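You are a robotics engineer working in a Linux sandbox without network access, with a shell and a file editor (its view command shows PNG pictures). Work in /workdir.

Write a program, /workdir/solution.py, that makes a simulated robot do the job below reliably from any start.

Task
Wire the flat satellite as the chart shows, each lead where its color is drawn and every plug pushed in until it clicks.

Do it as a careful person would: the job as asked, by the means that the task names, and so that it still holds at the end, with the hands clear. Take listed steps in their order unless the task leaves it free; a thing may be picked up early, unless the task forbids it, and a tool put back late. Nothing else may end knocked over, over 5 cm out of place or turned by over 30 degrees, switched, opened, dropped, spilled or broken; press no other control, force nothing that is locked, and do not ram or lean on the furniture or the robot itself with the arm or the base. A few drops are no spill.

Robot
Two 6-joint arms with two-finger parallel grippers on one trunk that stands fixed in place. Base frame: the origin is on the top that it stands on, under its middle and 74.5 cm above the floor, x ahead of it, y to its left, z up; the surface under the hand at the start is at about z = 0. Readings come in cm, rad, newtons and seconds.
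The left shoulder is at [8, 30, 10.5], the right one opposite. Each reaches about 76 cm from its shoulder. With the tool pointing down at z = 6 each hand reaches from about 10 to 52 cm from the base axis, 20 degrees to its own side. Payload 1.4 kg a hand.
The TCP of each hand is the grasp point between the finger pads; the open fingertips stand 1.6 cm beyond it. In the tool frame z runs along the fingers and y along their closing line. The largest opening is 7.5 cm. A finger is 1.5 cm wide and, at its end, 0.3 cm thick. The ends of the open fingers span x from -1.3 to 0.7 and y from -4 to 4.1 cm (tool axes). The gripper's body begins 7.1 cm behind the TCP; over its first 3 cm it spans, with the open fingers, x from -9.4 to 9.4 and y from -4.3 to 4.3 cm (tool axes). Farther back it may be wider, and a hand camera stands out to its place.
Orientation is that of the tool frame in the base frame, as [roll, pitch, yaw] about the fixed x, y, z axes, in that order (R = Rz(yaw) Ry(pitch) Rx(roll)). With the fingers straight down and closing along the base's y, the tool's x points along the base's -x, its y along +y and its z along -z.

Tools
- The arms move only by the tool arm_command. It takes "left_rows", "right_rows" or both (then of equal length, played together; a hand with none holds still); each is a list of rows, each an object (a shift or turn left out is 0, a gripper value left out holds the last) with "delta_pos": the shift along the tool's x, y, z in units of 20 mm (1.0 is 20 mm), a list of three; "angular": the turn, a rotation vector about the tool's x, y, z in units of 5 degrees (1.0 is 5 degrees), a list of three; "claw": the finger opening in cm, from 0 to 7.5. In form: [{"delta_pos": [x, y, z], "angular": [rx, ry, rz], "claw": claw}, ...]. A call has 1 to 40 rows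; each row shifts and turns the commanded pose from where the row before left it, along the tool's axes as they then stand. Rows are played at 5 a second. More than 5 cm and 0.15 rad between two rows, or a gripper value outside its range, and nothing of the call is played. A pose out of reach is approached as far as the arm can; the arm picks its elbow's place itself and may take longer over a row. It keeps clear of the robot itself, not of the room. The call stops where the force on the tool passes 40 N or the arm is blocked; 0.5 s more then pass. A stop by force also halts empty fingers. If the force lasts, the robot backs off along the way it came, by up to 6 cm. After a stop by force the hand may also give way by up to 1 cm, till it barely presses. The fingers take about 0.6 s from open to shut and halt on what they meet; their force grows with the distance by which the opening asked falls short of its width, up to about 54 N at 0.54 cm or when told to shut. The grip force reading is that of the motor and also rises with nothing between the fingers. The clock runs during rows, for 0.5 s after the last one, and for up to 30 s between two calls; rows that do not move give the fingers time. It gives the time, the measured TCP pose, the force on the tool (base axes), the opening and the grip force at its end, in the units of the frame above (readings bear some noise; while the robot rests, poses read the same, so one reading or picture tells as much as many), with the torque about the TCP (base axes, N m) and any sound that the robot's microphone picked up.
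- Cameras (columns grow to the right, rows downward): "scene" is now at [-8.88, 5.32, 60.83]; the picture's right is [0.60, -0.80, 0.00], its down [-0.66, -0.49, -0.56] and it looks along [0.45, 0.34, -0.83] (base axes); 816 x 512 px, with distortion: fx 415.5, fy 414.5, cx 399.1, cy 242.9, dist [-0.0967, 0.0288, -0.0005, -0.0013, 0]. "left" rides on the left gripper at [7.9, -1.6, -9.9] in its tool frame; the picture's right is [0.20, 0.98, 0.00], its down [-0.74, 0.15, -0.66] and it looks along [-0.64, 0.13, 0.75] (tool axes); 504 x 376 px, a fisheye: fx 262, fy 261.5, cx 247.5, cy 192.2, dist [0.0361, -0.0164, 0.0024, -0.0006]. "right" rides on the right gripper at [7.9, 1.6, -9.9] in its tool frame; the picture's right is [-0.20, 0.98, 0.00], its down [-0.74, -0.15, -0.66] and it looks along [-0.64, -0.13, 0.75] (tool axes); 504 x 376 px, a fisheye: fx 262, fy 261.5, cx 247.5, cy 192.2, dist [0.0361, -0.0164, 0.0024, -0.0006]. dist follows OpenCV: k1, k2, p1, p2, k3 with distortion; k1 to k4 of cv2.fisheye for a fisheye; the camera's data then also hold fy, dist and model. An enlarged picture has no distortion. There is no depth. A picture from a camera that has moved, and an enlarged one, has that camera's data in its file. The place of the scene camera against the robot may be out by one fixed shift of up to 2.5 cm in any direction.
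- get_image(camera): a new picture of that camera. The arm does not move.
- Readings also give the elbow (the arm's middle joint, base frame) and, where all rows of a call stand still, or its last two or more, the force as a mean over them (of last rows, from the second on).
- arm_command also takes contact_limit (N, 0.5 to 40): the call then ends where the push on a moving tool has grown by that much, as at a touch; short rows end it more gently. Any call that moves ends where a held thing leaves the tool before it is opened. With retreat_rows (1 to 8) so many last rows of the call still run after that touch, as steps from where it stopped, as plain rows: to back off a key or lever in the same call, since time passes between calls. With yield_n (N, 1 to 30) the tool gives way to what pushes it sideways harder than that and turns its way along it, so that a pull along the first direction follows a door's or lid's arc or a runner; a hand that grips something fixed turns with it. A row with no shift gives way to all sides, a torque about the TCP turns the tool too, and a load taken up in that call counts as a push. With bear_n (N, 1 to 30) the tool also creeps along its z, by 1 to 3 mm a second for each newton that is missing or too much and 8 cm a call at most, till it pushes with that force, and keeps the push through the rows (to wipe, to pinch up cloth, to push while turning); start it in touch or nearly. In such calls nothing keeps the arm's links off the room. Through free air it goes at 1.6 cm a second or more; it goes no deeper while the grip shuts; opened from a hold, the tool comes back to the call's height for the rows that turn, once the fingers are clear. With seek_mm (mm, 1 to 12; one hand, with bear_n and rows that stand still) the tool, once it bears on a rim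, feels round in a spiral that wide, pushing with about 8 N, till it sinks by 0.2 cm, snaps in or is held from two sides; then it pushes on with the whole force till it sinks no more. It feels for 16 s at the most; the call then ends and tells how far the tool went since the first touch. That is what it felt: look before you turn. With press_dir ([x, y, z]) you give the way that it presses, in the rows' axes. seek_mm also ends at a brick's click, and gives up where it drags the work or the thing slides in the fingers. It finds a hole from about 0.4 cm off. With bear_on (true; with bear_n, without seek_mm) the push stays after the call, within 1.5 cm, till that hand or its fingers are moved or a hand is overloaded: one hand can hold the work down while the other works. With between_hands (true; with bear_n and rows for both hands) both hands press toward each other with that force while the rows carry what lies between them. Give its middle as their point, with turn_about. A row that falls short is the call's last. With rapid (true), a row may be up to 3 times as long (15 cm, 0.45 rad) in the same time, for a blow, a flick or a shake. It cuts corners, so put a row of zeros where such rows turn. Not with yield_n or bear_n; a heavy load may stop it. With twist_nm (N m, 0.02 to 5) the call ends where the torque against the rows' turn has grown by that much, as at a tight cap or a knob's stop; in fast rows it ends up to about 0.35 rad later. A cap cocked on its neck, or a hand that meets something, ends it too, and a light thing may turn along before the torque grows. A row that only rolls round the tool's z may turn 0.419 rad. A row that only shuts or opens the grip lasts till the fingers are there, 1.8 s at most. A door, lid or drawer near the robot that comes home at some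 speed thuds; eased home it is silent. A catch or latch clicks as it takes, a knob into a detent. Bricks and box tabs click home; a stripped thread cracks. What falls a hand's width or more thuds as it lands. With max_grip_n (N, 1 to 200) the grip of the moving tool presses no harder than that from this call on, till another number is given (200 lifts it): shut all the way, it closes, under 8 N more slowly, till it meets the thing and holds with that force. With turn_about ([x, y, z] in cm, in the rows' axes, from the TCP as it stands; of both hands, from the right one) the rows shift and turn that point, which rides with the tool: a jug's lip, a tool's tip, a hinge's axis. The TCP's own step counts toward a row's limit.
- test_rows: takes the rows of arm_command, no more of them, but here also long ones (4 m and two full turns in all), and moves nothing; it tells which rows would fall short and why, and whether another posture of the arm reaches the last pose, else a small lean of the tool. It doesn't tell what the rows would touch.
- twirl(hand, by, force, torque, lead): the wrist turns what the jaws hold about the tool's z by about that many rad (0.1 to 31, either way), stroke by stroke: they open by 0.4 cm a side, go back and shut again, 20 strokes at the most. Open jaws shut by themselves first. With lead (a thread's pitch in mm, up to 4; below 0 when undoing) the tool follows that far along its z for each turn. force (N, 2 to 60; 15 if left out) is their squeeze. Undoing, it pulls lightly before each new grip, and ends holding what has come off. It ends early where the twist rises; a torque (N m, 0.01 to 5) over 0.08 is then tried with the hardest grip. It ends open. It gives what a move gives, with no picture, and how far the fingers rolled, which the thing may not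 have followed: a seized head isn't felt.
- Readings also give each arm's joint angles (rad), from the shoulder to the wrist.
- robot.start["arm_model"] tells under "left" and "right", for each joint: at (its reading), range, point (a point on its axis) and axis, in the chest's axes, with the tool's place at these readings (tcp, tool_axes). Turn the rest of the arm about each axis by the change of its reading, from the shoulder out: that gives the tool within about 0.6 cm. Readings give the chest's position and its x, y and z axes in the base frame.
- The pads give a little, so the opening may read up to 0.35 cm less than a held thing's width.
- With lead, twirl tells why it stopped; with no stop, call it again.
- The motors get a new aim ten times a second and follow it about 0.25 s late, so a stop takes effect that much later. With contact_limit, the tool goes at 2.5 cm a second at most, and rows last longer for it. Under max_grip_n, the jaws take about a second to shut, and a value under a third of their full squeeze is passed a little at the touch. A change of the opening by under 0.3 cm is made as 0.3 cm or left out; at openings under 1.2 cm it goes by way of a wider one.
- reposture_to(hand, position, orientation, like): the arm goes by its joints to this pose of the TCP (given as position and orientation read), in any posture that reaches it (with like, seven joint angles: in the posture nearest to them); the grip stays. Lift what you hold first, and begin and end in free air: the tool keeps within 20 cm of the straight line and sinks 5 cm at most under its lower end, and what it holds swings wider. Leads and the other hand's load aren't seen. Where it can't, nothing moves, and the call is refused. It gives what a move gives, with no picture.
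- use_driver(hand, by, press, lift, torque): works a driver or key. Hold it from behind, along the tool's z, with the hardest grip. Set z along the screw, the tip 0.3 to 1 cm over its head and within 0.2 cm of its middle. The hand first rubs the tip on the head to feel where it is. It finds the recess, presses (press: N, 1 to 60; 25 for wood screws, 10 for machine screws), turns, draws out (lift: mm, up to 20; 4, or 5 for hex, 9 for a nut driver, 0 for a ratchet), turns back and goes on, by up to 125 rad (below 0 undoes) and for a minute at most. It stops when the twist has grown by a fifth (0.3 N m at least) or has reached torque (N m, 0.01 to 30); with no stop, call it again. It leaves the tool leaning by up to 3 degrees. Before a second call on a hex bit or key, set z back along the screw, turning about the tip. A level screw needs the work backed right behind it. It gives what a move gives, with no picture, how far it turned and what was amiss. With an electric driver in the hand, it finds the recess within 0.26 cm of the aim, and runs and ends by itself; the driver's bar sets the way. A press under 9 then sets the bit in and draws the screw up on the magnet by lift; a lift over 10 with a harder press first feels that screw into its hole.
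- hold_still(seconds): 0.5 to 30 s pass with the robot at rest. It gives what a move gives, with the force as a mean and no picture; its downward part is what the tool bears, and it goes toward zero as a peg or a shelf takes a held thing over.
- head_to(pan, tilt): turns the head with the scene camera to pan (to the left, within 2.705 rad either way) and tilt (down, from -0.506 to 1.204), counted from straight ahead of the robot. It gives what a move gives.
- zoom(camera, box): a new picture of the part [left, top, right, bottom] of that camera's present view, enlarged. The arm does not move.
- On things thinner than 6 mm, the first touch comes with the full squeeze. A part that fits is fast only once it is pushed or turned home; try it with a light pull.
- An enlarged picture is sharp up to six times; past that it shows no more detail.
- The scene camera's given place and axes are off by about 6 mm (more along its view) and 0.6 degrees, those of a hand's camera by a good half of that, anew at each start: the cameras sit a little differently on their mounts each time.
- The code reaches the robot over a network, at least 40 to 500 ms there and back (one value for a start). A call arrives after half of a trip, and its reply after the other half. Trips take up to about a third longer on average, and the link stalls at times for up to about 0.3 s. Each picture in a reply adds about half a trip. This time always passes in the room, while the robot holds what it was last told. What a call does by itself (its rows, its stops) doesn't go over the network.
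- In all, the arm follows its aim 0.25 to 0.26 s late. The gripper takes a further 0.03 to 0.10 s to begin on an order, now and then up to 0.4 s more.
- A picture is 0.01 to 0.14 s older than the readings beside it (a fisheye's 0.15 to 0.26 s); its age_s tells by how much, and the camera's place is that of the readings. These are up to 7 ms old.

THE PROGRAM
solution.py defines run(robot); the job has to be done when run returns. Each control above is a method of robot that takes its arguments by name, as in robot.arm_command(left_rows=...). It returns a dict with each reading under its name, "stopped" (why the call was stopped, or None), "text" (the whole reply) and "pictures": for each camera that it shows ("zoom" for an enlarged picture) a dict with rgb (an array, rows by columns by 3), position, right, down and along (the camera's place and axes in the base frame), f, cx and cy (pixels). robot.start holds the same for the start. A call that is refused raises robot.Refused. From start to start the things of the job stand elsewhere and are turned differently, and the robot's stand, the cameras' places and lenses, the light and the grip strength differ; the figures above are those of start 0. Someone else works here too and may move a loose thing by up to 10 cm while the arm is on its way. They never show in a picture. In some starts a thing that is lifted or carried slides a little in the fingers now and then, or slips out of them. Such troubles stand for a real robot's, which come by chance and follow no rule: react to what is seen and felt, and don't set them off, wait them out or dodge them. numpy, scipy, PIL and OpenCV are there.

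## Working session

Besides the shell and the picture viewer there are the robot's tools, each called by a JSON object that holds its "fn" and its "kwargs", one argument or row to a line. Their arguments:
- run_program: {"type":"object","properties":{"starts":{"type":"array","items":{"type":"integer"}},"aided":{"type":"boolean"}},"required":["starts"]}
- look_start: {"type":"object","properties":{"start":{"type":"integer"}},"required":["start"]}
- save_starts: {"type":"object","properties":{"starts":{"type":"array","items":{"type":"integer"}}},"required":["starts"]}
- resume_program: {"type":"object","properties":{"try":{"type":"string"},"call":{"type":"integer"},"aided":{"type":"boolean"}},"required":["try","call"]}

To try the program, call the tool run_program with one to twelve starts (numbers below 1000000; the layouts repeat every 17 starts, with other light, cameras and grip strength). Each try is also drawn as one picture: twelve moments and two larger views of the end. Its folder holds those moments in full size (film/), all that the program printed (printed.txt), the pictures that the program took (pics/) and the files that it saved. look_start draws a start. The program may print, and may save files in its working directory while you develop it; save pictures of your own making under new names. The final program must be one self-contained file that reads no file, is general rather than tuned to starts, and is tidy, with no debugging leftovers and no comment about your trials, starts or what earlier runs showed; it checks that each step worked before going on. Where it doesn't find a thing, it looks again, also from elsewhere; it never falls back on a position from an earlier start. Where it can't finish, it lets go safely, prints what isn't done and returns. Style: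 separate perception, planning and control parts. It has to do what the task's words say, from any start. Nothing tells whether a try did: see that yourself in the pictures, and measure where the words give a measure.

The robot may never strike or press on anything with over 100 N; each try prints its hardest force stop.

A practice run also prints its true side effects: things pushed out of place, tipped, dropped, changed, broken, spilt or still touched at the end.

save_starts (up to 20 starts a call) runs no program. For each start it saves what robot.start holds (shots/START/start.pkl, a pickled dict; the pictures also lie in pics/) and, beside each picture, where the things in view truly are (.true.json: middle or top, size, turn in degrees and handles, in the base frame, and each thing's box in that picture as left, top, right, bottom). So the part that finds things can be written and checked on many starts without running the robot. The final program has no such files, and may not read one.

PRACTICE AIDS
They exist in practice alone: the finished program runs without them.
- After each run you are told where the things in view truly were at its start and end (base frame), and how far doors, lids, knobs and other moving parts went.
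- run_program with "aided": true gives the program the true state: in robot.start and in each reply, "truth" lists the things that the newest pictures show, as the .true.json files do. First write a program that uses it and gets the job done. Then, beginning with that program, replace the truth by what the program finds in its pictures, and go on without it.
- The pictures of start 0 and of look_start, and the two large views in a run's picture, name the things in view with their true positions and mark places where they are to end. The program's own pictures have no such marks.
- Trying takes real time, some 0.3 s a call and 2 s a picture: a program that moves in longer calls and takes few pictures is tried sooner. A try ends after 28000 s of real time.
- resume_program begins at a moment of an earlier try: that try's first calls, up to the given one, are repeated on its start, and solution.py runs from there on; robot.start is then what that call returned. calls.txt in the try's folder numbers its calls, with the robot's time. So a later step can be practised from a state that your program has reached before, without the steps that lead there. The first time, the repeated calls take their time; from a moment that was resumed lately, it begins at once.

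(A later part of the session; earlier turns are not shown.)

```bash
cd /workdir; cat dev/plugs.py; cat dev/t13.py; cat solution.py
```

```text
import numpy as np, cv2
from scipy.optimize import least_squares
from kin import unit, rotv, rvec, Rx, Ry, Rz
from percep import Pose, View, features

HUES = {'red': (-14, 10.5, 0.45), 'orange': (11, 25, 0.45), 'yellow': (38, 60, 0.45), 'green': (112, 160, 0.33), 'blue': (203, 235, 0.42)}
# Plug frame: origin in the middle of the colored body, z toward the pin.
BODY_R, BODY_END, PIN_R, PIN_END = 0.74, 1.3, 0.395, 2.3
RELIEF_R, RELIEF_END = (0.43, 0.29), -2.3
# One finger near its end, in the tool frame; y counts outward from its pad.
FINGER = np.array([[0.6, 0, 1.6], [-0.5, 0, 1.6], [-2.7, 0, -1], [0.6, 0, -1],
                   [0.6, 0.24, 1.6], [-0.5, 0.24, 1.6], [-2.7, 0.8, -1], [0.6, 0.75, -1]])

def ramp(value, low, high):
    return np.clip((value - low) / (high - low), 0, 1)

def color_match(rgb, color):
    hue, sat, val = np.moveaxis(cv2.cvtColor(rgb.astype(np.float32) / 255, cv2.COLOR_RGB2HSV), -1, 0)
    low, high, least = HUES[color]
    off = np.abs((hue - (low + high) / 2 + 180) % 360 - 180) - (high - low) / 2
    return (ramp(-off, -2, 2) * ramp(sat, least - 0.1, least + 0.05) * ramp(val, 0.03, 0.07)).astype(np.float32)

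def sample(image, uv):
    uv = np.asarray(uv, np.float32)
    flat = uv.reshape(-1, uv.shape[-2], 2)
    out = np.concatenate([cv2.remap(image, flat[i:i + 30000], None, cv2.INTER_LINEAR, borderMode=cv2.BORDER_REPLICATE) for i in range(0, len(flat), 30000)])
    return out.reshape(uv.shape[:-1] + image.shape[2:])

class Outline:
    """Points on a thing's outline in its own frame, each with the way along the outline, the way out, and its part."""
    def __init__(self, pieces):
        rows = [np.broadcast_arrays(*piece[:3], np.full(3, piece[3])) for piece in pieces]
        self.points, self.along, self.out, part = (np.concatenate(column) for column in zip(*rows))
        self.part = part[:, 0]
    def seen(self, view):
        """Pixels and outward unit normals, for a view placed in the thing's frame."""
        uv = view.project(self.points)
        along = view.project(self.points + 0.01 * self.along) - uv
        normal = along[:, ::-1] * [1, -1] / (np.linalg.norm(along, axis=1, keepdims=True) + 1e-9)
        return uv, normal * np.sign(((view.project(self.points + 0.01 * self.out) - uv) * normal).sum(1, keepdims=True))

def find_edges(tones, likeness, uv, normal, part, reach):
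    """How far along each normal the part ends, in pixels, and how clearly."""
    steps = np.arange(-reach - 2.5, reach + 2.6, 0.5)
    at = uv[:, None] + steps[:, None] * normal[:, None]
    tone, like = sample(tones, at), sample(likeness, at)[np.arange(len(uv)), :, part]
    slope = np.linalg.norm(tone[:, 5:-3] - tone[:, 3:-5], axis=-1)
    score = np.sqrt(slope) * like[:, :-8] * (1 - 0.7 * like[:, 8:]) * np.exp(-0.5 * (steps[4:-4] / reach) ** 2)
    rows, k = np.arange(len(uv)), score.argmax(1).clip(2, slope.shape[1] - 3)
    k = (k + np.array([slope[rows, k + d] for d in (-1, 0, 1)]).argmax(0) - 1)
    a, b, c = (slope[rows, k + d] for d in (-1, 0, 1))
    offset = steps[4:-4][k] + 0.5 * np.clip(0.5 * (a - c) / np.minimum(a - 2 * b + c, -1e-6), -1, 1)
    return offset, ramp(score.max(1), 0.03, 0.2)

def fit_outline(view, outline_for, place, spread, likeness, reaches, usable=None):
    """Pose place(x) whose outline lies on the picture's edges, x held to 0 within spread; also the share of each part's outline found."""
    tones = cv2.GaussianBlur(features(view.rgb), (0, 0), 0.8)
    x = np.zeros(len(spread))
    def from_thing(x):
        return view.at(place(x).inv() @ view.pose)
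    for reach in reaches:
        seen = from_thing(x)
        outline = outline_for(seen.pose.p)
        scale = view.f[0] / np.linalg.norm(seen.pose.p)
        uv, normal = outline.seen(seen)
        offset, weight = find_edges(tones, likeness, uv, normal, outline.part, max(2.0, round(reach * scale)))
        free = view.shows(uv, 3) & (usable(uv) if usable else True)
        def misses(x):
            return ((from_thing(x).project(outline.points) - uv) * normal).sum(1) - offset
        noise = 0.5 + 0.015 * scale
        x = least_squares(lambda x: np.r_[misses(x) * weight * free / noise, x / spread], x, x_scale=spread, f_scale=max(1, 0.25 * reach * scale / noise),
                          loss=lambda z: robust(z, len(spread))).x
    found = (np.abs(misses(x)) < 1.5 * noise) * weight
    fit_outline.last = (from_thing(x).project(outline.points), uv + offset[:, None] * normal, weight * free, outline.part)
    return place(x), [found[free & (outline.part == k)].sum() / max(5, (free & (outline.part == k)).sum()) for k in range(likeness.shape[2])]

def robust(z, plain):
    """Cauchy loss and its derivatives, but plain squares for the last few terms."""
    rho = np.array([np.log1p(z), 1 / (1 + z), -1 / (1 + z) ** 2])
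    rho[:, -plain:] = z[-plain:], np.ones(plain), np.zeros(plain)
    return rho

def plug_outline(eye):
    far = np.hypot(eye[0], eye[1])
    u, z = np.array([eye[0], eye[1], 0]) / far, np.array([0, 0, 1.0])
    v, pieces = np.cross(z, u), []
    def radial(angle):
        return np.multiply.outer(np.cos(angle), u) + np.multiply.outer(np.sin(angle), v)
    def sides(z0, z1, r0, r1, count, part):
        t = np.linspace(0, 1, count)[:, None]
        for sign in (-1, 1):
            way = radial(sign * np.arccos(min(r0 / far, 1)))
            pieces.append(((z0 + t * (z1 - z0)) * z + (r0 + t * (r1 - r0)) * way, z, way, part))
    def arc(height, radius, degrees, end, part):
        angle = np.radians(degrees)
        pieces.append((height * z + radius * radial(angle), radial(angle + np.pi / 2), end * z, part))
    near = np.linspace(-65, 65, 13)
    sides(-1.1, 1.2, BODY_R, BODY_R, 14, 0)
    hidden = BODY_R * abs(eye[2]) / far * 0.8
    sides(BODY_END + 0.1 + min(hidden, 0.8) * (eye[2] < 0), PIN_END - 0.1, PIN_R, PIN_R, 4, 1)
    sides(-BODY_END - 0.2 - min(hidden, 0.6) * (eye[2] > 0), RELIEF_END + 0.1, RELIEF_R[0] - 0.03, RELIEF_R[1] + 0.015, 4, 2)
    arc(PIN_END - 0.05, PIN_R, near[1::2] + 180 * (eye[2] > PIN_END), 1, 1)
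    for end, root in ((1, PIN_R), (-1, RELIEF_R[0])):
        arc(end * BODY_END, root if end * eye[2] > BODY_END else BODY_R, near, end, 0)
    return Outline(pieces)

def darkness(rgb):
    value = rgb.max(-1).astype(np.float32)
    return ramp(value / np.percentile(value, 80), 0.65, 0.35)

def plug_likeness(rgb, color):
    rgb = cv2.GaussianBlur(rgb, (0, 0), 0.8)
    match = color_match(rgb, color)
    return np.stack([match, 0.6 * (1 - 0.7 * match), darkness(rgb) * (1 - match)], -1).astype(np.float32)

def finger_corners(opening, side):
    return (FINGER + [0, opening / 2, 0]) * [1, side, 1]

def finger_outline(eye, opening):
    pieces = []
    for side in (-1, 1):
        corners = finger_corners(opening, side)
        flat = (corners - eye)[:, :2] / (corners - eye)[:, 2:]
        hull = corners[cv2.convexHull(flat.astype(np.float32) * 1000, returnPoints=False)[:, 0]]
        for a, b in zip(hull, np.roll(hull, 1, 0)):
            if max(a[2], b[2]) > 1:
                points = np.linspace(a, b, 12)[1:-1]
                pieces.append((points[points[:, 2] > -0.5], unit(b - a), unit((a + b) / 2 - corners.mean(0)), 0))
    return Outline(pieces)

def find_fingers(view, opening):
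    """Shift of the fingers from their nominal place, for a hand camera's view placed in the tool frame; also the share of their outline found."""
    outline = finger_outline(view.pose.p, opening)
    normal = outline.seen(view)[1]
    light = cv2.GaussianBlur(features(view.rgb)[..., 0], (0, 0), 1.0)
    grid = np.stack(np.meshgrid(*[np.arange(-0.9, 0.91, 0.1)] * 3), -1).reshape(-1, 3)
    uv = view.project(outline.points + grid[:, None])
    step = np.clip(sample(light, uv + 1.5 * normal) - sample(light, uv - 1.5 * normal), -0.3, 0.3)
    first = grid[step.mean(1).argmax()]
    dark = darkness(cv2.GaussianBlur(view.rgb, (0, 0), 0.8))
    pose, found = fit_outline(view, lambda eye: finger_outline(eye, opening), lambda x: Pose(first + x, np.eye(3)), np.full(3, 0.3), np.dstack([0.3 + 0.7 * dark] * 2), (0.15, 0.1))
    return pose.p, found[0]

def finger_mask(view, opening):
    """Test for pixels that no finger covers, for a view placed in the tool frame."""
    mask = np.zeros(view.rgb.shape[:2], np.uint8)
    for side in (-1, 1):
        corners = finger_corners(opening, side)
        corners = np.r_[corners, corners[[2, 3, 6, 7]] + np.array([[-2, 0, -2], [0, 0, -2]] * 2)]
        cv2.fillConvexPoly(mask, cv2.convexHull(np.int32(view.project(corners).round())), 1)
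    size = int(view.f[0] / 90) | 1
    mask = cv2.dilate(mask, np.ones((size, size), np.uint8)).astype(np.float32)
    return lambda uv: sample(mask, uv) < 0.5

def outline_score(view, outline, likeness, shifts, usable=None):
    """How well the plug's outline fits for each shift, for a view placed in the plug's frame."""
    uv, normal = outline.seen(view)
    step = max(1.0, 0.15 * view.f[0] / np.linalg.norm(view.pose.p)) * normal
    uv = view.project(outline.points + shifts[:, None])
    inside, outside = (sample(likeness, uv + sign * step)[:, np.arange(len(step)), outline.part] for sign in (-1, 1))
    gain = (inside - 0.7 * outside - 0.3) * np.array([1, 0.5, 0.7])[outline.part]
    return (gain * view.shows(uv) * (usable(uv) if usable else 1)).mean(1)

def find_held_plug(view, color, opening, angles):
    """Pose of the plug between the fingers, for a view placed in the tool frame; also the shares of its outline found."""
    likeness, usable = plug_likeness(view.rgb, color), finger_mask(view, opening)
    shifts = np.array([(x, 0, z) for x in np.arange(-1.2, 1.21, 0.15) for z in np.arange(-1.5, 2.2, 0.15)])
    best = (-1, None)
    for angle in np.radians(np.arange(angles[0], angles[1] + 1, 5)):
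        pose = Pose([-0.3, 0, 0.7], Ry(angle))
        seen = view.at(pose.inv() @ view.pose)
        score = outline_score(seen, plug_outline(seen.pose.p), likeness, shifts, usable)
        if score.max() > best[0]:
            best = (score.max(), Pose(pose @ shifts[score.argmax()], pose.R))
    first = best[1]
    return fit_outline(view, plug_outline, lambda x: Pose(first.p + x[:3], Rx(x[3]) @ Ry(x[4]) @ first.R),
                       np.array([0.6, 0.15, 0.6, 0.04, 0.2]), likeness, (0.2, 0.12, 0.07), usable)

def draw(view, zoom=3, pad=25):
    uv, hit, w, part = fit_outline.last
    lo = np.maximum(uv.min(0) - pad, 0).astype(int); hi = (uv.max(0) + pad).astype(int)
    im = cv2.resize(view.rgb[lo[1]:hi[1], lo[0]:hi[0], ::-1], None, fx=zoom, fy=zoom, interpolation=cv2.INTER_CUBIC)
    for a, b, k in zip(uv, hit, w):
        cv2.circle(im, tuple(np.int32((a - lo + .5) * zoom)), 1, (255, 0, 255), -1)
        if k > .2: cv2.circle(im, tuple(np.int32((b - lo + .5) * zoom)), 1, (0, 255, 0), -1)
    return im
from lib import *
from scipy.optimize import least_squares
h='left'; k=Kin(S0,h)
for s in(1,4,7,11):
    L=lambda n:pickle.load(open(f'/workdir/runs/015_start{s}/pic{n:03d}.pkl','rb'))
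    d=mount(s,h); sc,B=pc.find_board(pc.View(L(1))); z=pc.View(L(2)); B,n=pc.fit_rings(z,B); M=pc.BoardMap(z,B); obs=[]
    for n in range(7,12):
        c=L(n); T=Pose(*pose(c['read'],h)); v=pc.View(c); v=v.at(T@Pose(-d,np.eye(3))@T.inv()@v.pose); P,m=M.locate(v,Pose([*B.p[:2],3.6],B.R),4)
        if P: obs.append((k.ik(T.p,T.R),P.inv()@T))
        else: print('miss',n)
    for sag in(0,1):
        def model(x,q):
            p,R=k.fk(q); g=np.array([0,np.sin(q[1])*.6+.5*np.sin(q[1]+q[2]-k.bend),np.sin(q[1]+q[2]-k.bend),np.sin(q[1]+q[2]+q[3]),0,0])
            return Pose(*k.fk(q+x[:6]+sag*g*np.r_[0,x[15:18],0,0]))@Pose(x[12:15],rotv(x[6:9]))
        def res(x,obs):
            Bt=Pose([x[9],x[10],3.6],Rz(x[11])); o=[]
            for q,TB in obs:
                E=model(x,q); W=Bt@TB; o.append(np.r_[(W.p-E.p)/.12,rvec(W.R@E.R.T)/.005])
            return np.r_[np.ravel(o),x[:6]/.04,x[6:9]/.005,(x[9:11]-B.p[:2]-[1,.6])/1.5,(x[11]-rvec(B.R)[2])/.01,x[12:15]/.1,x[15:]/.02]
        x0=np.zeros(18); x0[9:11]=B.p[:2]
        x=least_squares(res,x0,args=(obs,)).x; r=res(x,obs)[:6*len(obs)].reshape(-1,6)
        print(s,'sag',sag,'dq deg',np.degrees(x[:6]),'cam',np.degrees(x[6:9]),'board',x[9:11],np.degrees(x[11]).round(2),x[12:15],x[15:]); print(np.c_[r[:,:3]*.12,np.degrees(r[:,3:]*.005)])
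        x=least_squares(res,x0,args=(obs[1:2],)).x; r=res(x,obs)[:6*len(obs)].reshape(-1,6); print('   from one view: worst',np.abs(r[:,:3]*.12).max(0),np.degrees(np.abs(r[:,3:]*.005).max(0)))
import sys; sys.path.insert(0,'/workdir/dev')
from lib import *
def run(robot):
    t0=time.time(); b=Bot(robot); h='left'; d=pl.find_fingers(tview(b,h,robot.start['pictures'][h],np.zeros(3)),7.5)[0]; print('mount',d)
    k=b.k[h]; print(b.pose(h)[0],b.pose('right')[0]); q=k.ik(*b.pose(h)); b.go(h,*k.fk(q+[0,-.15,0,0,0,0]))
    b.go(h,*k.fk([-1.5,-.1,1.5,1.5,1.57,0]),joint=True,step=4.5,turn=.14)
    c=b.pic('scene'); sc,B=pc.find_board(pc.View(c)); print(sc,B.p)
    z=zoom_at(b,'scene',B@[4,0,0],85,c); B,n=pc.fit_rings(pc.View(z),B); print(B.p,np.degrees(rvec(B.R)),n); M=pc.BoardMap(pc.View(z),B)
    zoom_at(b,'scene',B@[24,0,9],120,c); zoom_at(b,'scene',[25,52,0],70,c); zoom_at(b,'scene',[20,-8,0],110,c)
    b.pic(h)
    for xy,yaw,lean in[((6,12),-1.2,.35),((0,0),-.6,.35),((11,-5),0,.35),((0,-13),0,.5),((0,-13),-1.2,.35)]:
        R=Rz(yaw)@Ry(-lean)@DOWN; p=B@[*xy,8]
        if b.k[h].margin(b.k[h].ik(p,R))<.02: print('skip'); continue
        b.go(h,p,R,joint=True,step=4.5,turn=.14); T=Pose(*b.pose(h)); v=tview(b,h,b.pic(h),d); P,k=M.locate(v.at(T@v.pose),B)
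        print('   board',k,P and (P.p-B.p,np.degrees(rvec(P.R)),'local',P@[*xy,0]-B@[*xy,0]))
    b.pic('scene'); b.call('head_to',pan=-.6,tilt=.8); b.pic('scene'); b.call('head_to',pan=1.3,tilt=.9); b.pic('scene'); b.call('head_to',pan=0,tilt=1.2); b.pic('scene'); print('real',time.time()-t0,t0%10000)
```

View /workdir/start0/pics/000_scene.png

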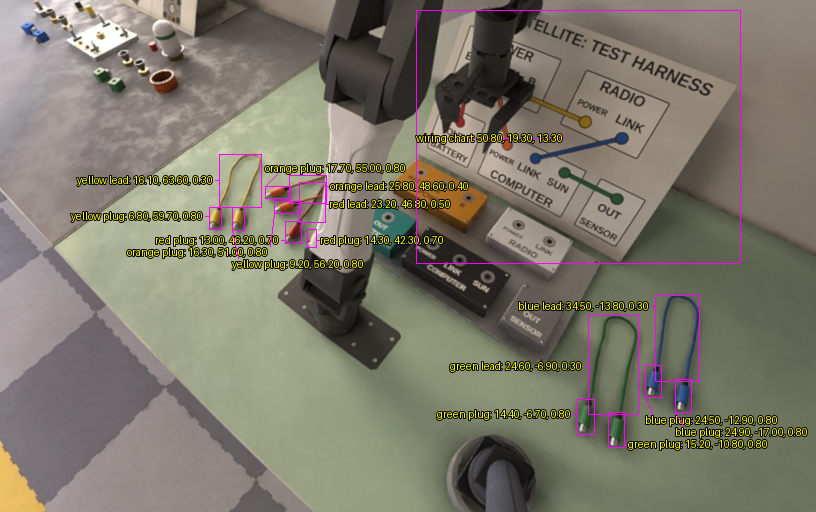

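```bash
cd /workdir; cat pm.py mont.py; ls runs runs/015_start1 runs/015_start1/pics; cat shots/0/pics/*scene.true.json | head -c 5000; ls shots/0/pics; python3 -c "
import pickle
S=pickle.load(open('shots/0/start.pkl','rb'))
print(S.keys()); print(S['text']); print(S['arm_model'])"
```

```text
import sys,pickle,cv2,glob
from mont import mont
run=glob.glob(f'runs/{int(sys.argv[1]):03d}_*')[0]; cols=int(sys.argv[2]); h=int(sys.argv[3]) or None
ims=[]
for n in sys.argv[4:]:
    im=pickle.load(open(f'{run}/pic{int(n):03d}.pkl','rb'))['rgb'][...,::-1].copy()
    cv2.putText(im,n,(3,16),0,0.6,(255,0,255),2); ims.append(im)
mont(ims,'v/a.png',cols,h)
import sys, cv2, numpy as np
def mont(files, out, cols=2, h=None, label=True):
    ims=[cv2.imread(f) if isinstance(f,str) else f for f in files]
    if h: ims=[cv2.resize(i,(int(i.shape[1]*h/i.shape[0]),h),interpolation=cv2.INTER_AREA if i.shape[0]>h else cv2.INTER_CUBIC) for i in ims]
    H=max(i.shape[0] for i in ims); W=max(i.shape[1] for i in ims)
    rows=(len(ims)+cols-1)//cols
    o=np.zeros((H*rows,W*cols,3),np.uint8)
    for k,i in enumerate(ims):
        r,c=divmod(k,cols); o[r*H:r*H+i.shape[0],c*W:c*W+i.shape[1]]=i
        if label and isinstance(files[k],str): cv2.putText(o,files[k].split('/')[-1][:-4],(c*W+3,r*H+14),0,0.5,(255,0,255),1)
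    cv2.imwrite(out,o)
if __name__=='__main__':
    mont(sys.argv[4:],sys.argv[1],int(sys.argv[2]),int(sys.argv[3]) or None)
runs:
002_start8
003_start8
004_start8
005_start8
006_start8
007_start8
008_start8
009_start8
010_start8
011_start8
012_start8
013_start8
014_start1
014_start11
014_start4
014_start7
015_start1
015_start11
015_start4
015_start7

runs/015_start1:
calls.txt
film
film.png
pic001.pkl
pic002.pkl
pic003.pkl
pic004.pkl
pic005.pkl
pic006.pkl
pic007.pkl
pic008.pkl
pic009.pkl
pic010.pkl
pic011.pkl
pic012.pkl
pic013.pkl
pic014.pkl
pic015.pkl
pics
printed.txt
solution.py

runs/015_start1/pics:
000_left.json
000_left.png
000_right.json
000_right.png
000_scene.json
000_scene.png
003_scene.json
003_scene.png
004_zoom.json
004_zoom.png
005_zoom.json
005_zoom.png
006_zoom.json
006_zoom.png
007_zoom.json
007_zoom.png
008_left.json
008_left.png
011_left.json
011_left.png
013_left.json
013_left.png
015_left.json
015_left.png
018_left.json
018_left.png
020_left.json
020_left.png
021_scene.json
021_scene.png
023_scene.json
023_scene.png
025_scene.json
025_scene.png
027_scene.json
027_scene.png
{"time_s": 0.0, "things": [{"name": "red lead", "centre": [23.2, 46.8, 0.5], "corners": [[16.3, 42.9, 0.7], [29.4, 46.8, 0.7], [28.7, 49.9, 0.5], [15.0, 46.7, 0.7]], "top_z": 0.8, "box": [299, 182, 325, 222]}, {"name": "red plug", "centre": [13.0, 46.2, 0.7], "size": [1.5, 1.5, 4.6], "yaw": -74.0, "tilt": 90, "foot_top_z": [-0.1, 1.6], "box": [285, 221, 301, 243]}, {"name": "red plug", "centre": [14.3, 42.3, 0.7], "size": [1.5, 1.5, 4.6], "yaw": -75.0, "tilt": 90, "foot_top_z": [-0.1, 1.6], "box": [307, 229, 316, 247]}, {"name": "orange lead", "centre": [25.8, 48.6, 0.4], "corners": [[30.7, 44.3, 0.2], [32.0, 46.9, 0.2], [19.6, 54.1, 0.8], [18.1, 50.0, 0.8]], "top_z": 0.8, "box":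 [289, 175, 326, 203]}, {"name": "orange plug", "centre": [17.7, 55.0, 0.8], "size": [1.5, 1.5, 4.6], "yaw": -115.0, "tilt": 90, "foot_top_z": [0.0, 1.5], "box": [265, 186, 290, 198]}, {"name": "orange plug", "centre": [16.3, 51.0, 0.8], "size": [1.5, 1.5, 4.6], "yaw": -119.0, "tilt": 89, "foot_top_z": [0.0, 1.6], "box": [274, 201, 300, 213]}, {"name": "yellow lead", "centre": [16.1, 63.6, 0.3], "corners": [[10.9, 57.4, 0.8], [22.2, 65.5, 0.2], [20.3, 68.2, 0.2], [8.5, 60.9, 0.8]], "top_z": 0.8, "box": [219, 154, 261, 207]}, {"name": "yellow plug", "centre": [6.8, 59.7, 0.8], "size": [1.5, 1.5, 4.6], "yaw": -55.0, "tilt": 90, "foot_top_z": [0.0, 1.5], "box": [209, 207, 221, 229]}, {"name": "yellow plug", "centre": [9.2, 56.2, 0.8], "size": [1.5, 1.5, 4.6], "yaw": -55.0, "tilt": 90, "foot_top_z": [0.0, 1.5], "box": [232, 207, 244, 230]}, {"name": "blue lead", "centre": [34.5, -13.8, 0.3], "corners": [[27.0, -16.8, 0.8], [40.8, -14.5, 0.2], [40.3, -11.3, 0.2], [26.5, -12.6, 0.8]], "top_z": 0.8, "box": [655, 295, 699, 381]}, {"name": "blue plug", "centre": [24.5, -12.9, 0.8], "size": [1.5, 1.5, 4.6], "yaw": -83.0, "tilt": 90, "foot_top_z": [0.0, 1.5], "box": [645, 365, 661, 397]}, {"name": "blue plug", "centre": [24.9, -17.0, 0.8], "size": [1.5, 1.5, 4.6], "yaw": -83.0, "tilt": 90, "foot_top_z": [0.0, 1.5], "box": [675, 379, 691, 412]}, {"name": "green lead", "centre": [24.6, -6.9, 0.3], "corners": [[17.3, -10.4, 0.8], [30.9, -7.8, 0.2], [30.6, -4.1, 0.2], [16.5, -6.3, 0.8]], "top_z": 0.8, "box": [588, 315, 638, 414]}, {"name": "green plug", "centre": [14.4, -6.7, 0.8], "size": [1.5, 1.5, 4.6], "yaw": -79.0, "tilt": 90, "foot_top_z": [0.0, 1.5], "box": [577, 399, 594, 434]}, {"name": "green plug", "centre": [15.2, -10.8, 0.8], "size": [1.5, 1.5, 4.6], "yaw": -79.0, "tilt":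 90, "foot_top_z": [0.0, 1.5], "box": [608, 412, 624, 447]}, {"name": "wiring chart", "centre": [50.8, 19.3, 13.3], "size": [42.0, 19.3, 26.5], "yaw": -91.0, "tilt": 0, "foot_top_z": [0.0, 26.5], "box": [416, 10, 740, 263]}]}000_left.json
000_left.png
000_left.true.json
000_right.json
000_right.png
000_right.true.json
000_scene.json
000_scene.png
000_scene.true.json
dict_keys(['stopped', 'text', 'time_s', 'left_position', 'left_orientation', 'left_force', 'left_moment', 'left_width', 'left_grip_force', 'left_joint angles', 'left_elbow', 'right_position', 'right_orientation', 'right_force', 'right_moment', 'right_width', 'right_grip_force', 'right_joint angles', 'right_elbow', 'chest position', 'chest axes', 'head pan, tilt', 'pictures', 'arm_model'])
time_s: 0.0
left_position: [39.57, 29.58, 12.16]
left_orientation: [-3.135, -0.011, -3.14]
left_force: [-0.6, -0.6, -0.2]
left_moment: [0.03, 0.01, -0.02]
left_width: 7.5
left_grip_force: 0.0
left_joint angles: [0.009, 0.433, 0.0, 1.312, 1.407, 1.564, 0.009]
left_elbow: [19.13, 29.9, 34.5]
right_position: [39.65, -29.54, 12.47]
right_orientation: [3.133, -0.016, 3.138]
right_force: [-0.1, 0.1, -0.7]
right_moment: [0.02, -0.02, -0.02]
right_width: 7.5
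right_grip_force: 0.0
right_joint angles: [0.009, 0.443, 0.0, 1.286, 1.429, 1.562, 0.012]
right_elbow: [19.3, -29.9, 34.39]
chest position: [-0.02, -0.0, 10.49]
chest axes: [[1.0, 0.0, 0.0], [0.0, 1.0, 0.0], [0.0, 0.0, 1.0]]
head pan, tilt: [0.642, 0.97]
{'left': {'at': [0.00803, 0.43284, 0.0, 1.31249, 1.40708, 1.56364, 0.00925], 'range': [[-2.58309, 3.01942], [-1.53589, 2.05949], [0.0, 0.0], [0.03491, 3.05433], [-1.53589, 1.53589], [0.03491, 3.10669], [-2.05949, 2.05949]], 'point': [[6.0, 30.0, -4.09], [8.0, 29.98, 0.0], [8.0, 29.98, 0.0], [19.07, 29.89, 23.97], [44.24, 29.69, 25.63], [48.11, 29.66, 18.18], [44.12, 29.67, 14.7]], 'axis': [[0.0, 0.0, -1.0], [0.008, 1.0, 0.0], [0.0, 0.0, 0.0], [0.008, 1.0, 0.0], [0.008, 1.0, 0.0], [0.9999, -0.008, -0.0107], [0.0107, 0.0071, 0.9999]], 'slides': [False, False, False, False, False, False, False], 'tcp': [39.58, 29.57, 1.65], 'tool_axes': [[-0.9999, -0.0013, 0.0108], [-0.0013, 1.0, -0.0071], [-0.0107, -0.0071, -0.9999]]}, 'right': {'at': [0.0082, 0.44279, 0.0, 1.28613, 1.42908, 1.56259, 0.01134], 'range': [[-2.58309, 3.01942], [-1.53589, 2.05949], [0.0, 0.0], [0.03491, 3.05433], [-1.53589, 1.53589], [0.03491, 3.10669], [-2.05949, 2.05949]], 'point': [[6.0, -30.0, -4.09], [8.0, -29.98, 0.0], [8.0, -29.98, 0.0], [19.31, -29.89, 23.86], [44.45, -29.68, 25.92], [48.28, -29.65, 18.46], [44.27, -29.66, 14.99]], 'axis': [[0.0, 0.0, 1.0], [-0.0082, 1.0, 0.0], [0.0, 0.0, 0.0], [-0.0082, 1.0, 0.0], [-0.0082, 1.0, 0.0], [-0.9998, -0.0082, 0.0165], [-0.0165, 0.008, -0.9998]], 'slides': [False, False, False, False, False, False, False], 'tcp': [39.65, -29.54, 1.97], 'tool_axes': [[-0.9999, 0.0032, 0.0165], [0.0033, 1.0, 0.008], [-0.0165, 0.008, -0.9998]]}}
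```

```bash
cd /workdir; ls runs/013_start8 runs/013_start8/film; tail -5 runs/013_start8/calls.txt; python3 -c "
import pickle
for s in range(17):
    S=pickle.load(open(f'shots/{s}/start.pkl','rb')); print(s,S['left_position'],S['head pan, tilt'],S['pictures']['scene']['position'])
"
```

```text
runs/013_start8:
calls.txt
film
film.png
pic001.pkl
pic002.pkl
pic003.pkl
pic004.pkl
pic005.pkl
pic006.pkl
pic007.pkl
pic008.pkl
pic009.pkl
pics
printed.txt
solution.py

runs/013_start8/film:
00_72s.png
01_78s.png
02_86s.png
03_86s.png
04_92s.png
05_98s.png
06_104s.png
07_110s.png
08_117s.png
09_117s.png
10_120s.png
11_121s.png
100 116.7 s arm_command
101 117.0 s get_image
102 120.0 s arm_command
103 120.3 s get_image
104 120.7 s zoom
0 [39.57, 29.58, 12.16] [0.642, 0.97] [-8.88  5.32 60.83]
1 [8.65, 64.03, 12.76] [0.291, 1.026] [-7.95  2.42 60.37]
2 [19.08, 62.83, 11.85] [0.264, 1.133] [-8.86  1.93 59.51]
3 [18.95, 62.88, 11.98] [0.501, 1.049] [-8.81  3.93 60.17]
4 [16.17, 54.22, 12.24] [0.553, 1.169] [-10.01   3.69  59.26]
5 [8.65, 64.01, 12.89] [0.187, 0.916] [-6.82  1.74 61.32]
6 [39.5, 29.54, 12.1] [0.492, 1.115] [-9.33  3.57 59.65]
7 [39.78, 29.49, 10.95] [0.602, 1.154] [-10.09   4.06  59.36]
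8 [18.91, 62.88, 11.9] [0.305, 0.857] [-6.65  2.95 61.9 ]
9 [39.56, 29.58, 12.14] [0.25, 0.967] [-7.36  2.21 60.87]
10 [39.65, 29.57, 12.1] [0.379, 0.864] [-6.94  3.6  61.84]
11 [18.9, 62.8, 11.98] [0.288, 1.026] [-7.94  2.38 60.36]
12 [39.2, 29.56, 12.22] [0.721, 1.037] [-9.77  5.48 60.26]
13 [39.71, 29.55, 12.56] [0.414, 1.0] [-8.1   3.47 60.58]
14 [18.95, 62.75, 11.93] [0.284, 1.066] [-8.28  2.25 60.03]
15 [16.16, 54.13, 12.95] [0.321, 1.08] [-8.5   2.5  59.92]
16 [39.62, 29.6, 12.11] [0.504, 1.004] [-8.47  4.15 60.54]
```

View /workdir/runs/013_start8/film.png

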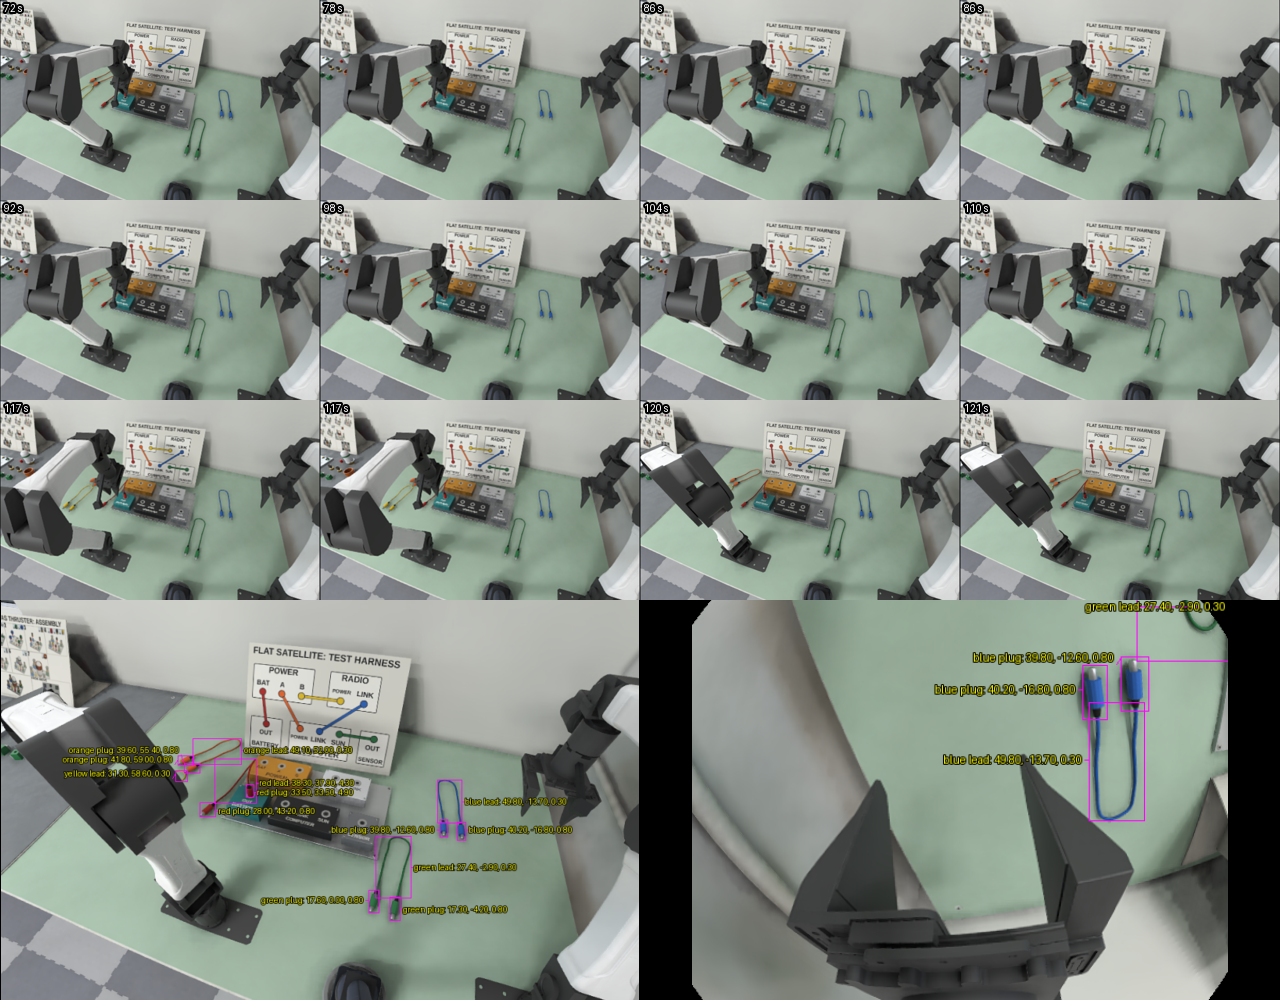

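```bash
cd /workdir; cat runs/011_start8/solution.py; echo ------; cat runs/012_start8/solution.py; echo -----; cat runs/013_start8/solution.py; cut -c1-260 runs/012_start8/printed.txt | head -60
```

```text
import sys; sys.path.insert(0,'/workdir/dev')
from lib import *
np.set_printoptions(precision=1,suppress=True,linewidth=200)
def run(robot):
    b=Bot(robot); h='left'; k=b.k[h]
    p,R=b.pose(h); b.go(h,p+[0,0,3],R)
    q0=k.ik(*b.pose(h)); cur=k.fk(q0)
    def to(ds,hold=0):
        nonlocal cur
        ps=[k.fk(q0+d) for d in ds]; r=b.call('arm_command',left_rows=b.rows(*cur,ps+[ps[-1]]*hold)); cur=ps[-1]
        print('%.1f'%r['time_s'],'cmd',1000*ds[-1],'got',1000*(k.ik(*b.pose(h))-q0),'tcp mm',10*(b.pose(h)[0]-cur[0]),r['left_force'])
    u=np.array([1,-1,1,-1.5,1.5,2])*0.004
    for n in list(range(1,8))+list(range(6,-8,-1))+list(range(-6,1)): to([n*u])
    print('hold'); to([0*u],5); to([0*u],5)
    for c in(0,1,-1,0.5,0,2,0):
        print('dither'); to([c*u+a*u for a in(6,6,-5,-5,4,4,-3.3,-3.3,2.6,2.6,-2,-2,1.5,1.5,-1,-1,0)])
    for c in(0,1,-1,0.5,0,2,0):
        print('fast dither'); to([c*u+a*u for a in(8,-7,6,-5,4.2,-3.5,2.8,-2.1,1.4,-.7,0)])
    for c in(0,1,-1,0.5,0,2,0):
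        print('one way'); to([c*u+a*u for a in(-8,-8,-4,-2,-1,0)])
------
import sys; sys.path.insert(0,'/workdir/dev')
from lib import *
def run(robot):
    b=Bot(robot); h='left'; M=map8(); B=Pose([33.9,19.35,3.85],np.eye(3)); d=mount(8,h); sock='BATTERY OUT'; S=np.r_[pc.SOCKETS[sock],0]
    creep(b,h,*b.cmd[h])
    for i in range(3):
        B,P,Q=measure(b,h,M,B,d,'red',sock)
        tip=Q@[0,0,2.3]; w=B.R@np.cross(Q.R[:,2],[0,0,-1]); T=Pose(*b.pose(h)); tw=B@tip
        p,R=b.cmd[h]; W=rotv(w*(i==0)); p=p+(W-np.eye(3))@(T.p-tw)+B.R@(S+[0,0,.35]-tip)
        creep(b,h,p,W@R)
    B,P,Q=measure(b,h,M,B,d,'red',sock)
    for i in range(4):
        p,R=b.cmd[h]; r=b.go(h,p-[0,0,.5],R,frm='cmd',step=.25,tag='down'); measure(b,h,M,B,d,'red',sock,fish=False)
-----
import sys; sys.path.insert(0,'/workdir/dev')
from lib import *
def run(robot):
    b=Bot(robot); h='left'; M=map8(); B=Pose([33.57,19.31,3.57],rotv(np.radians([-.99,.51,.09]))); d=mount(8,h); sock='BATTERY OUT'; S=np.r_[pc.SOCKETS[sock],0]
    for i in range(8):
        p,R=b.cmd[h]; r=b.go(h,p-[0,0,.3],R,frm='cmd',step=.15,tag='down'); print({k:v for k,v in r.items() if k not in ('text','truth') and not k.startswith(('left','right','chest','head'))})
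        if 'click' in r['text']: print(r['text']); break
    measure(b,h,M,B,d,'red',sock)
    p,R=b.cmd[h]; r=b.go(h,p+[0,0,1.5+.3*i],R,frm='cmd',step=.5,tag='relax')
    measure(b,h,M,B,d,'red',sock,fish=False)
    p,R=b.cmd[h]; r=b.go(h,p+[0,0,1],R,frm='cmd',step=.5,tag='pull')
    measure(b,h,M,B,d,'red',sock,fish=False)
    p,R=b.cmd[h]; r=b.go(h,p-[0,0,1],R,frm='cmd',step=.5,tag='relax')
    b.claw(h,3); b.pic(h)
    p,R=b.cmd[h]; r=b.go(h,p+[-3,0,3],R,frm='cmd',tag='off'); b.pic(h)
    p,R=b.cmd[h]; r=b.go(h,p+[-4,0,6],R,frm='cmd',tag='off'); b.pic(h)
    p,R=b.cmd[h]; r=b.go(h,[15,55,15],Rz(1)@R,frm='cmd',tag='off',joint=True); c=b.pic('scene'); zoom_at(b,'scene',[36,33,4],90,c)
74.9 creep left at [33.03 32.96  7.57] err [ 0.    0.09 -0.1 ] rot [-0.28  0.09 -0.38] F [-0.7, 0.7, 1.4] w 1.36 g 56.1 q [-0.12 -0.13  2.14  0.79  1.55 -0.02]  
pic 1 left
pic 2 left
    B [33.55 19.31  3.6 ] [-0.97  0.53  0.1 ] | plug [-0.25 -0.01  1.75] th 19.5 [1.   0.57 1.  ] | tip-socket [ 0.32 -0.3   0.34] on lid [ 0.72 -0.2   0.  ] tilt [0.63 1.04] ring [0.01 0.04] 0.83
     TRUE [33.8, 33.2, 6.2] yaw -96.0 tilt 1 ft [3.9, 8.5] in tool [-0.28  0.18  1.55] tool lean 19.6
78.5 creep left at [32.71 33.39  7.69] err [-0.04  0.15  0.  ] rot [-0.28  0.05 -0.49] F [0.4, 1.3, 1.8] w 1.36 g 55.8 q [-0.14 -0.13  2.13  0.81  1.53 -0.05]  
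pic 3 left
pic 4 left
    B [33.58 19.32  3.56] [-0.98  0.51  0.08] | plug [-0.21  0.    1.78] th 19.2 [1.   0.58 1.  ] | tip-socket [-0.09  0.06  0.46] on lid [0.44 0.18 0.  ] tilt [0.25 0.14] ring [-0.02  0.03] 0.73
     TRUE [33.5, 33.6, 6.3] yaw -96.0 tilt 1 ft [4.0, 8.6] in tool [-0.31  0.18  1.57] tool lean 19.0
82.2 creep left at [32.9  33.2   7.61] err [0.06 0.02 0.04] rot [-0.24 -0.35 -0.32] F [0.1, 0.8, 2.0] w 1.36 g 56.0 q [-0.14 -0.13  2.14  0.8   1.53 -0.04]  
pic 5 left
pic 6 left
    B [33.59 19.33  3.58] [-0.97  0.51  0.12] | plug [-0.23  0.03  1.76] th 19.4 [1.   0.58 1.  ] | tip-socket [ 0.13 -0.1   0.38] on lid [ 0.57 -0.    0.  ] tilt [0.54 0.09] ring [-0.    0.02] 0.83
     TRUE [33.7, 33.4, 6.2] yaw -95.0 tilt 1 ft [3.9, 8.5] in tool [-0.3   0.16  1.6 ] tool lean 19.4
85.8 creep left at [32.72 33.31  7.48] err [ 0.01  0.03 -0.06] rot [-0.16 -0.06 -0.57] F [2.2, 2.2, 2.2] w 1.36 g 56.0 q [-0.14 -0.13  2.14  0.8   1.53 -0.04]  
pic 7 left
pic 8 left
    B [33.57 19.31  3.57] [-0.99  0.51  0.09] | plug [-0.18 -0.    1.74] th 19.1 [1.   0.67 1.  ] | tip-socket [-0.09 -0.01  0.26] on lid [0.2  0.06 0.  ] tilt [0.46 0.22] ring [-0.    0.05] 0.57
     TRUE [33.5, 33.5, 6.1] yaw -96.0 tilt 1 ft [3.7, 8.4] in tool [-0.3   0.16  1.56] tool lean 19.1
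88.4 down left at [32.66 33.33  7.19] err [-0.05  0.05  0.15] rot [-0.16 -0.06 -0.57] F [-0.5, 0.3, 3.8] w 1.36 g 56.2 q [-0.14 -0.13  2.15  0.79  1.53 -0.04]  
pic 9 left
    B [33.57 19.31  3.57] [-0.99  0.51  0.09] | plug [-0.2  -0.01  1.71] th 18.5 [1.   0.69 1.  ] | tip-socket [-0.11  0.01  0.01] on lid [-0.09  0.02  0.  ] tilt [1.08 0.4 ] ring [-0.03  0.04] 0.58
     TRUE [33.4, 33.5, 5.8] yaw -96.0 tilt 1 ft [3.5, 8.1] in tool [-0.26  0.14  1.56] tool lean 19.1
90.1 down left at [32.69 33.34  7.01] err [-0.02  0.06  0.47] rot [-0.05 -0.1  -0.53] F [0.2, 0.9, 6.8] w 1.36 g 56.0 q [-0.14 -0.13  2.16  0.78  1.53 -0.04]  
pic 10 left
    B [33.57 19.31  3.57] [-0.99  0.51  0.09] | plug [-0.17  0.    1.6 ] th 18.1 [1.   0.64 1.  ] | tip-socket [-0.13  0.05 -0.07] on lid [-0.21  0.03  0.  ] tilt [1.57 0.58] ring [-0.03  0.09] 0.47
     TRUE [33.4, 33.5, 5.6] yaw -96.0 tilt 1 ft [3.3, 8.0] in tool [-0.22  0.13  1.57] tool lean 19.1
91.8 down left at [32.7  33.33  6.8 ] err [-0.01  0.05  0.76] rot [-0.04 -0.22 -0.53] F [0.2, 1.0, 9.8] w 1.36 g 56.1 q [-0.14 -0.13  2.17  0.77  1.53 -0.04]  
pic 11 left
    B [33.57 19.31  3.57] [-0.99  0.51  0.09] | plug [-0.21  0.01  1.76] th 19.7 [1.   0.34 1.  ] | tip-socket [-0.08  0.05 -0.42] on lid [-0.56 -0.07  0.  ] tilt [0.11 0.26] ring [-0.    0.07] 0.47
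     TRUE [33.4, 33.5, 5.4] yaw -96.0 tilt 1 ft [3.1, 7.8] in tool [-0.21  0.14  1.55] tool lean 19.2
93.5 down left at [32.67 33.34  6.69] err [-0.04  0.06  1.15] rot [-0.02 -0.39 -0.53] F [-0.7, 1.0, 13.3] w 1.36 g 56.4 q [-0.14 -0.13  2.18  0.76  1.53 -0.04]  
pic 12 left
    B [33.57 19.31  3.57] [-0.99  0.51  0.09] | plug [-0.28  0.04  1.84] th 20.7 [1.   0.32 1.  ] | tip-socket [-0.05  0.08 -0.58] on lid [-0.72 -0.07  0.  ] tilt [-0.78 -0.03] ring [-0.01  0.1 ] 0.49
     TRUE [33.4, 33.5, 5.3] yaw -96.0 tilt 1 ft [3.0, 7.7] in tool [-0.24  0.13  1.55] tool lean 19.4
```

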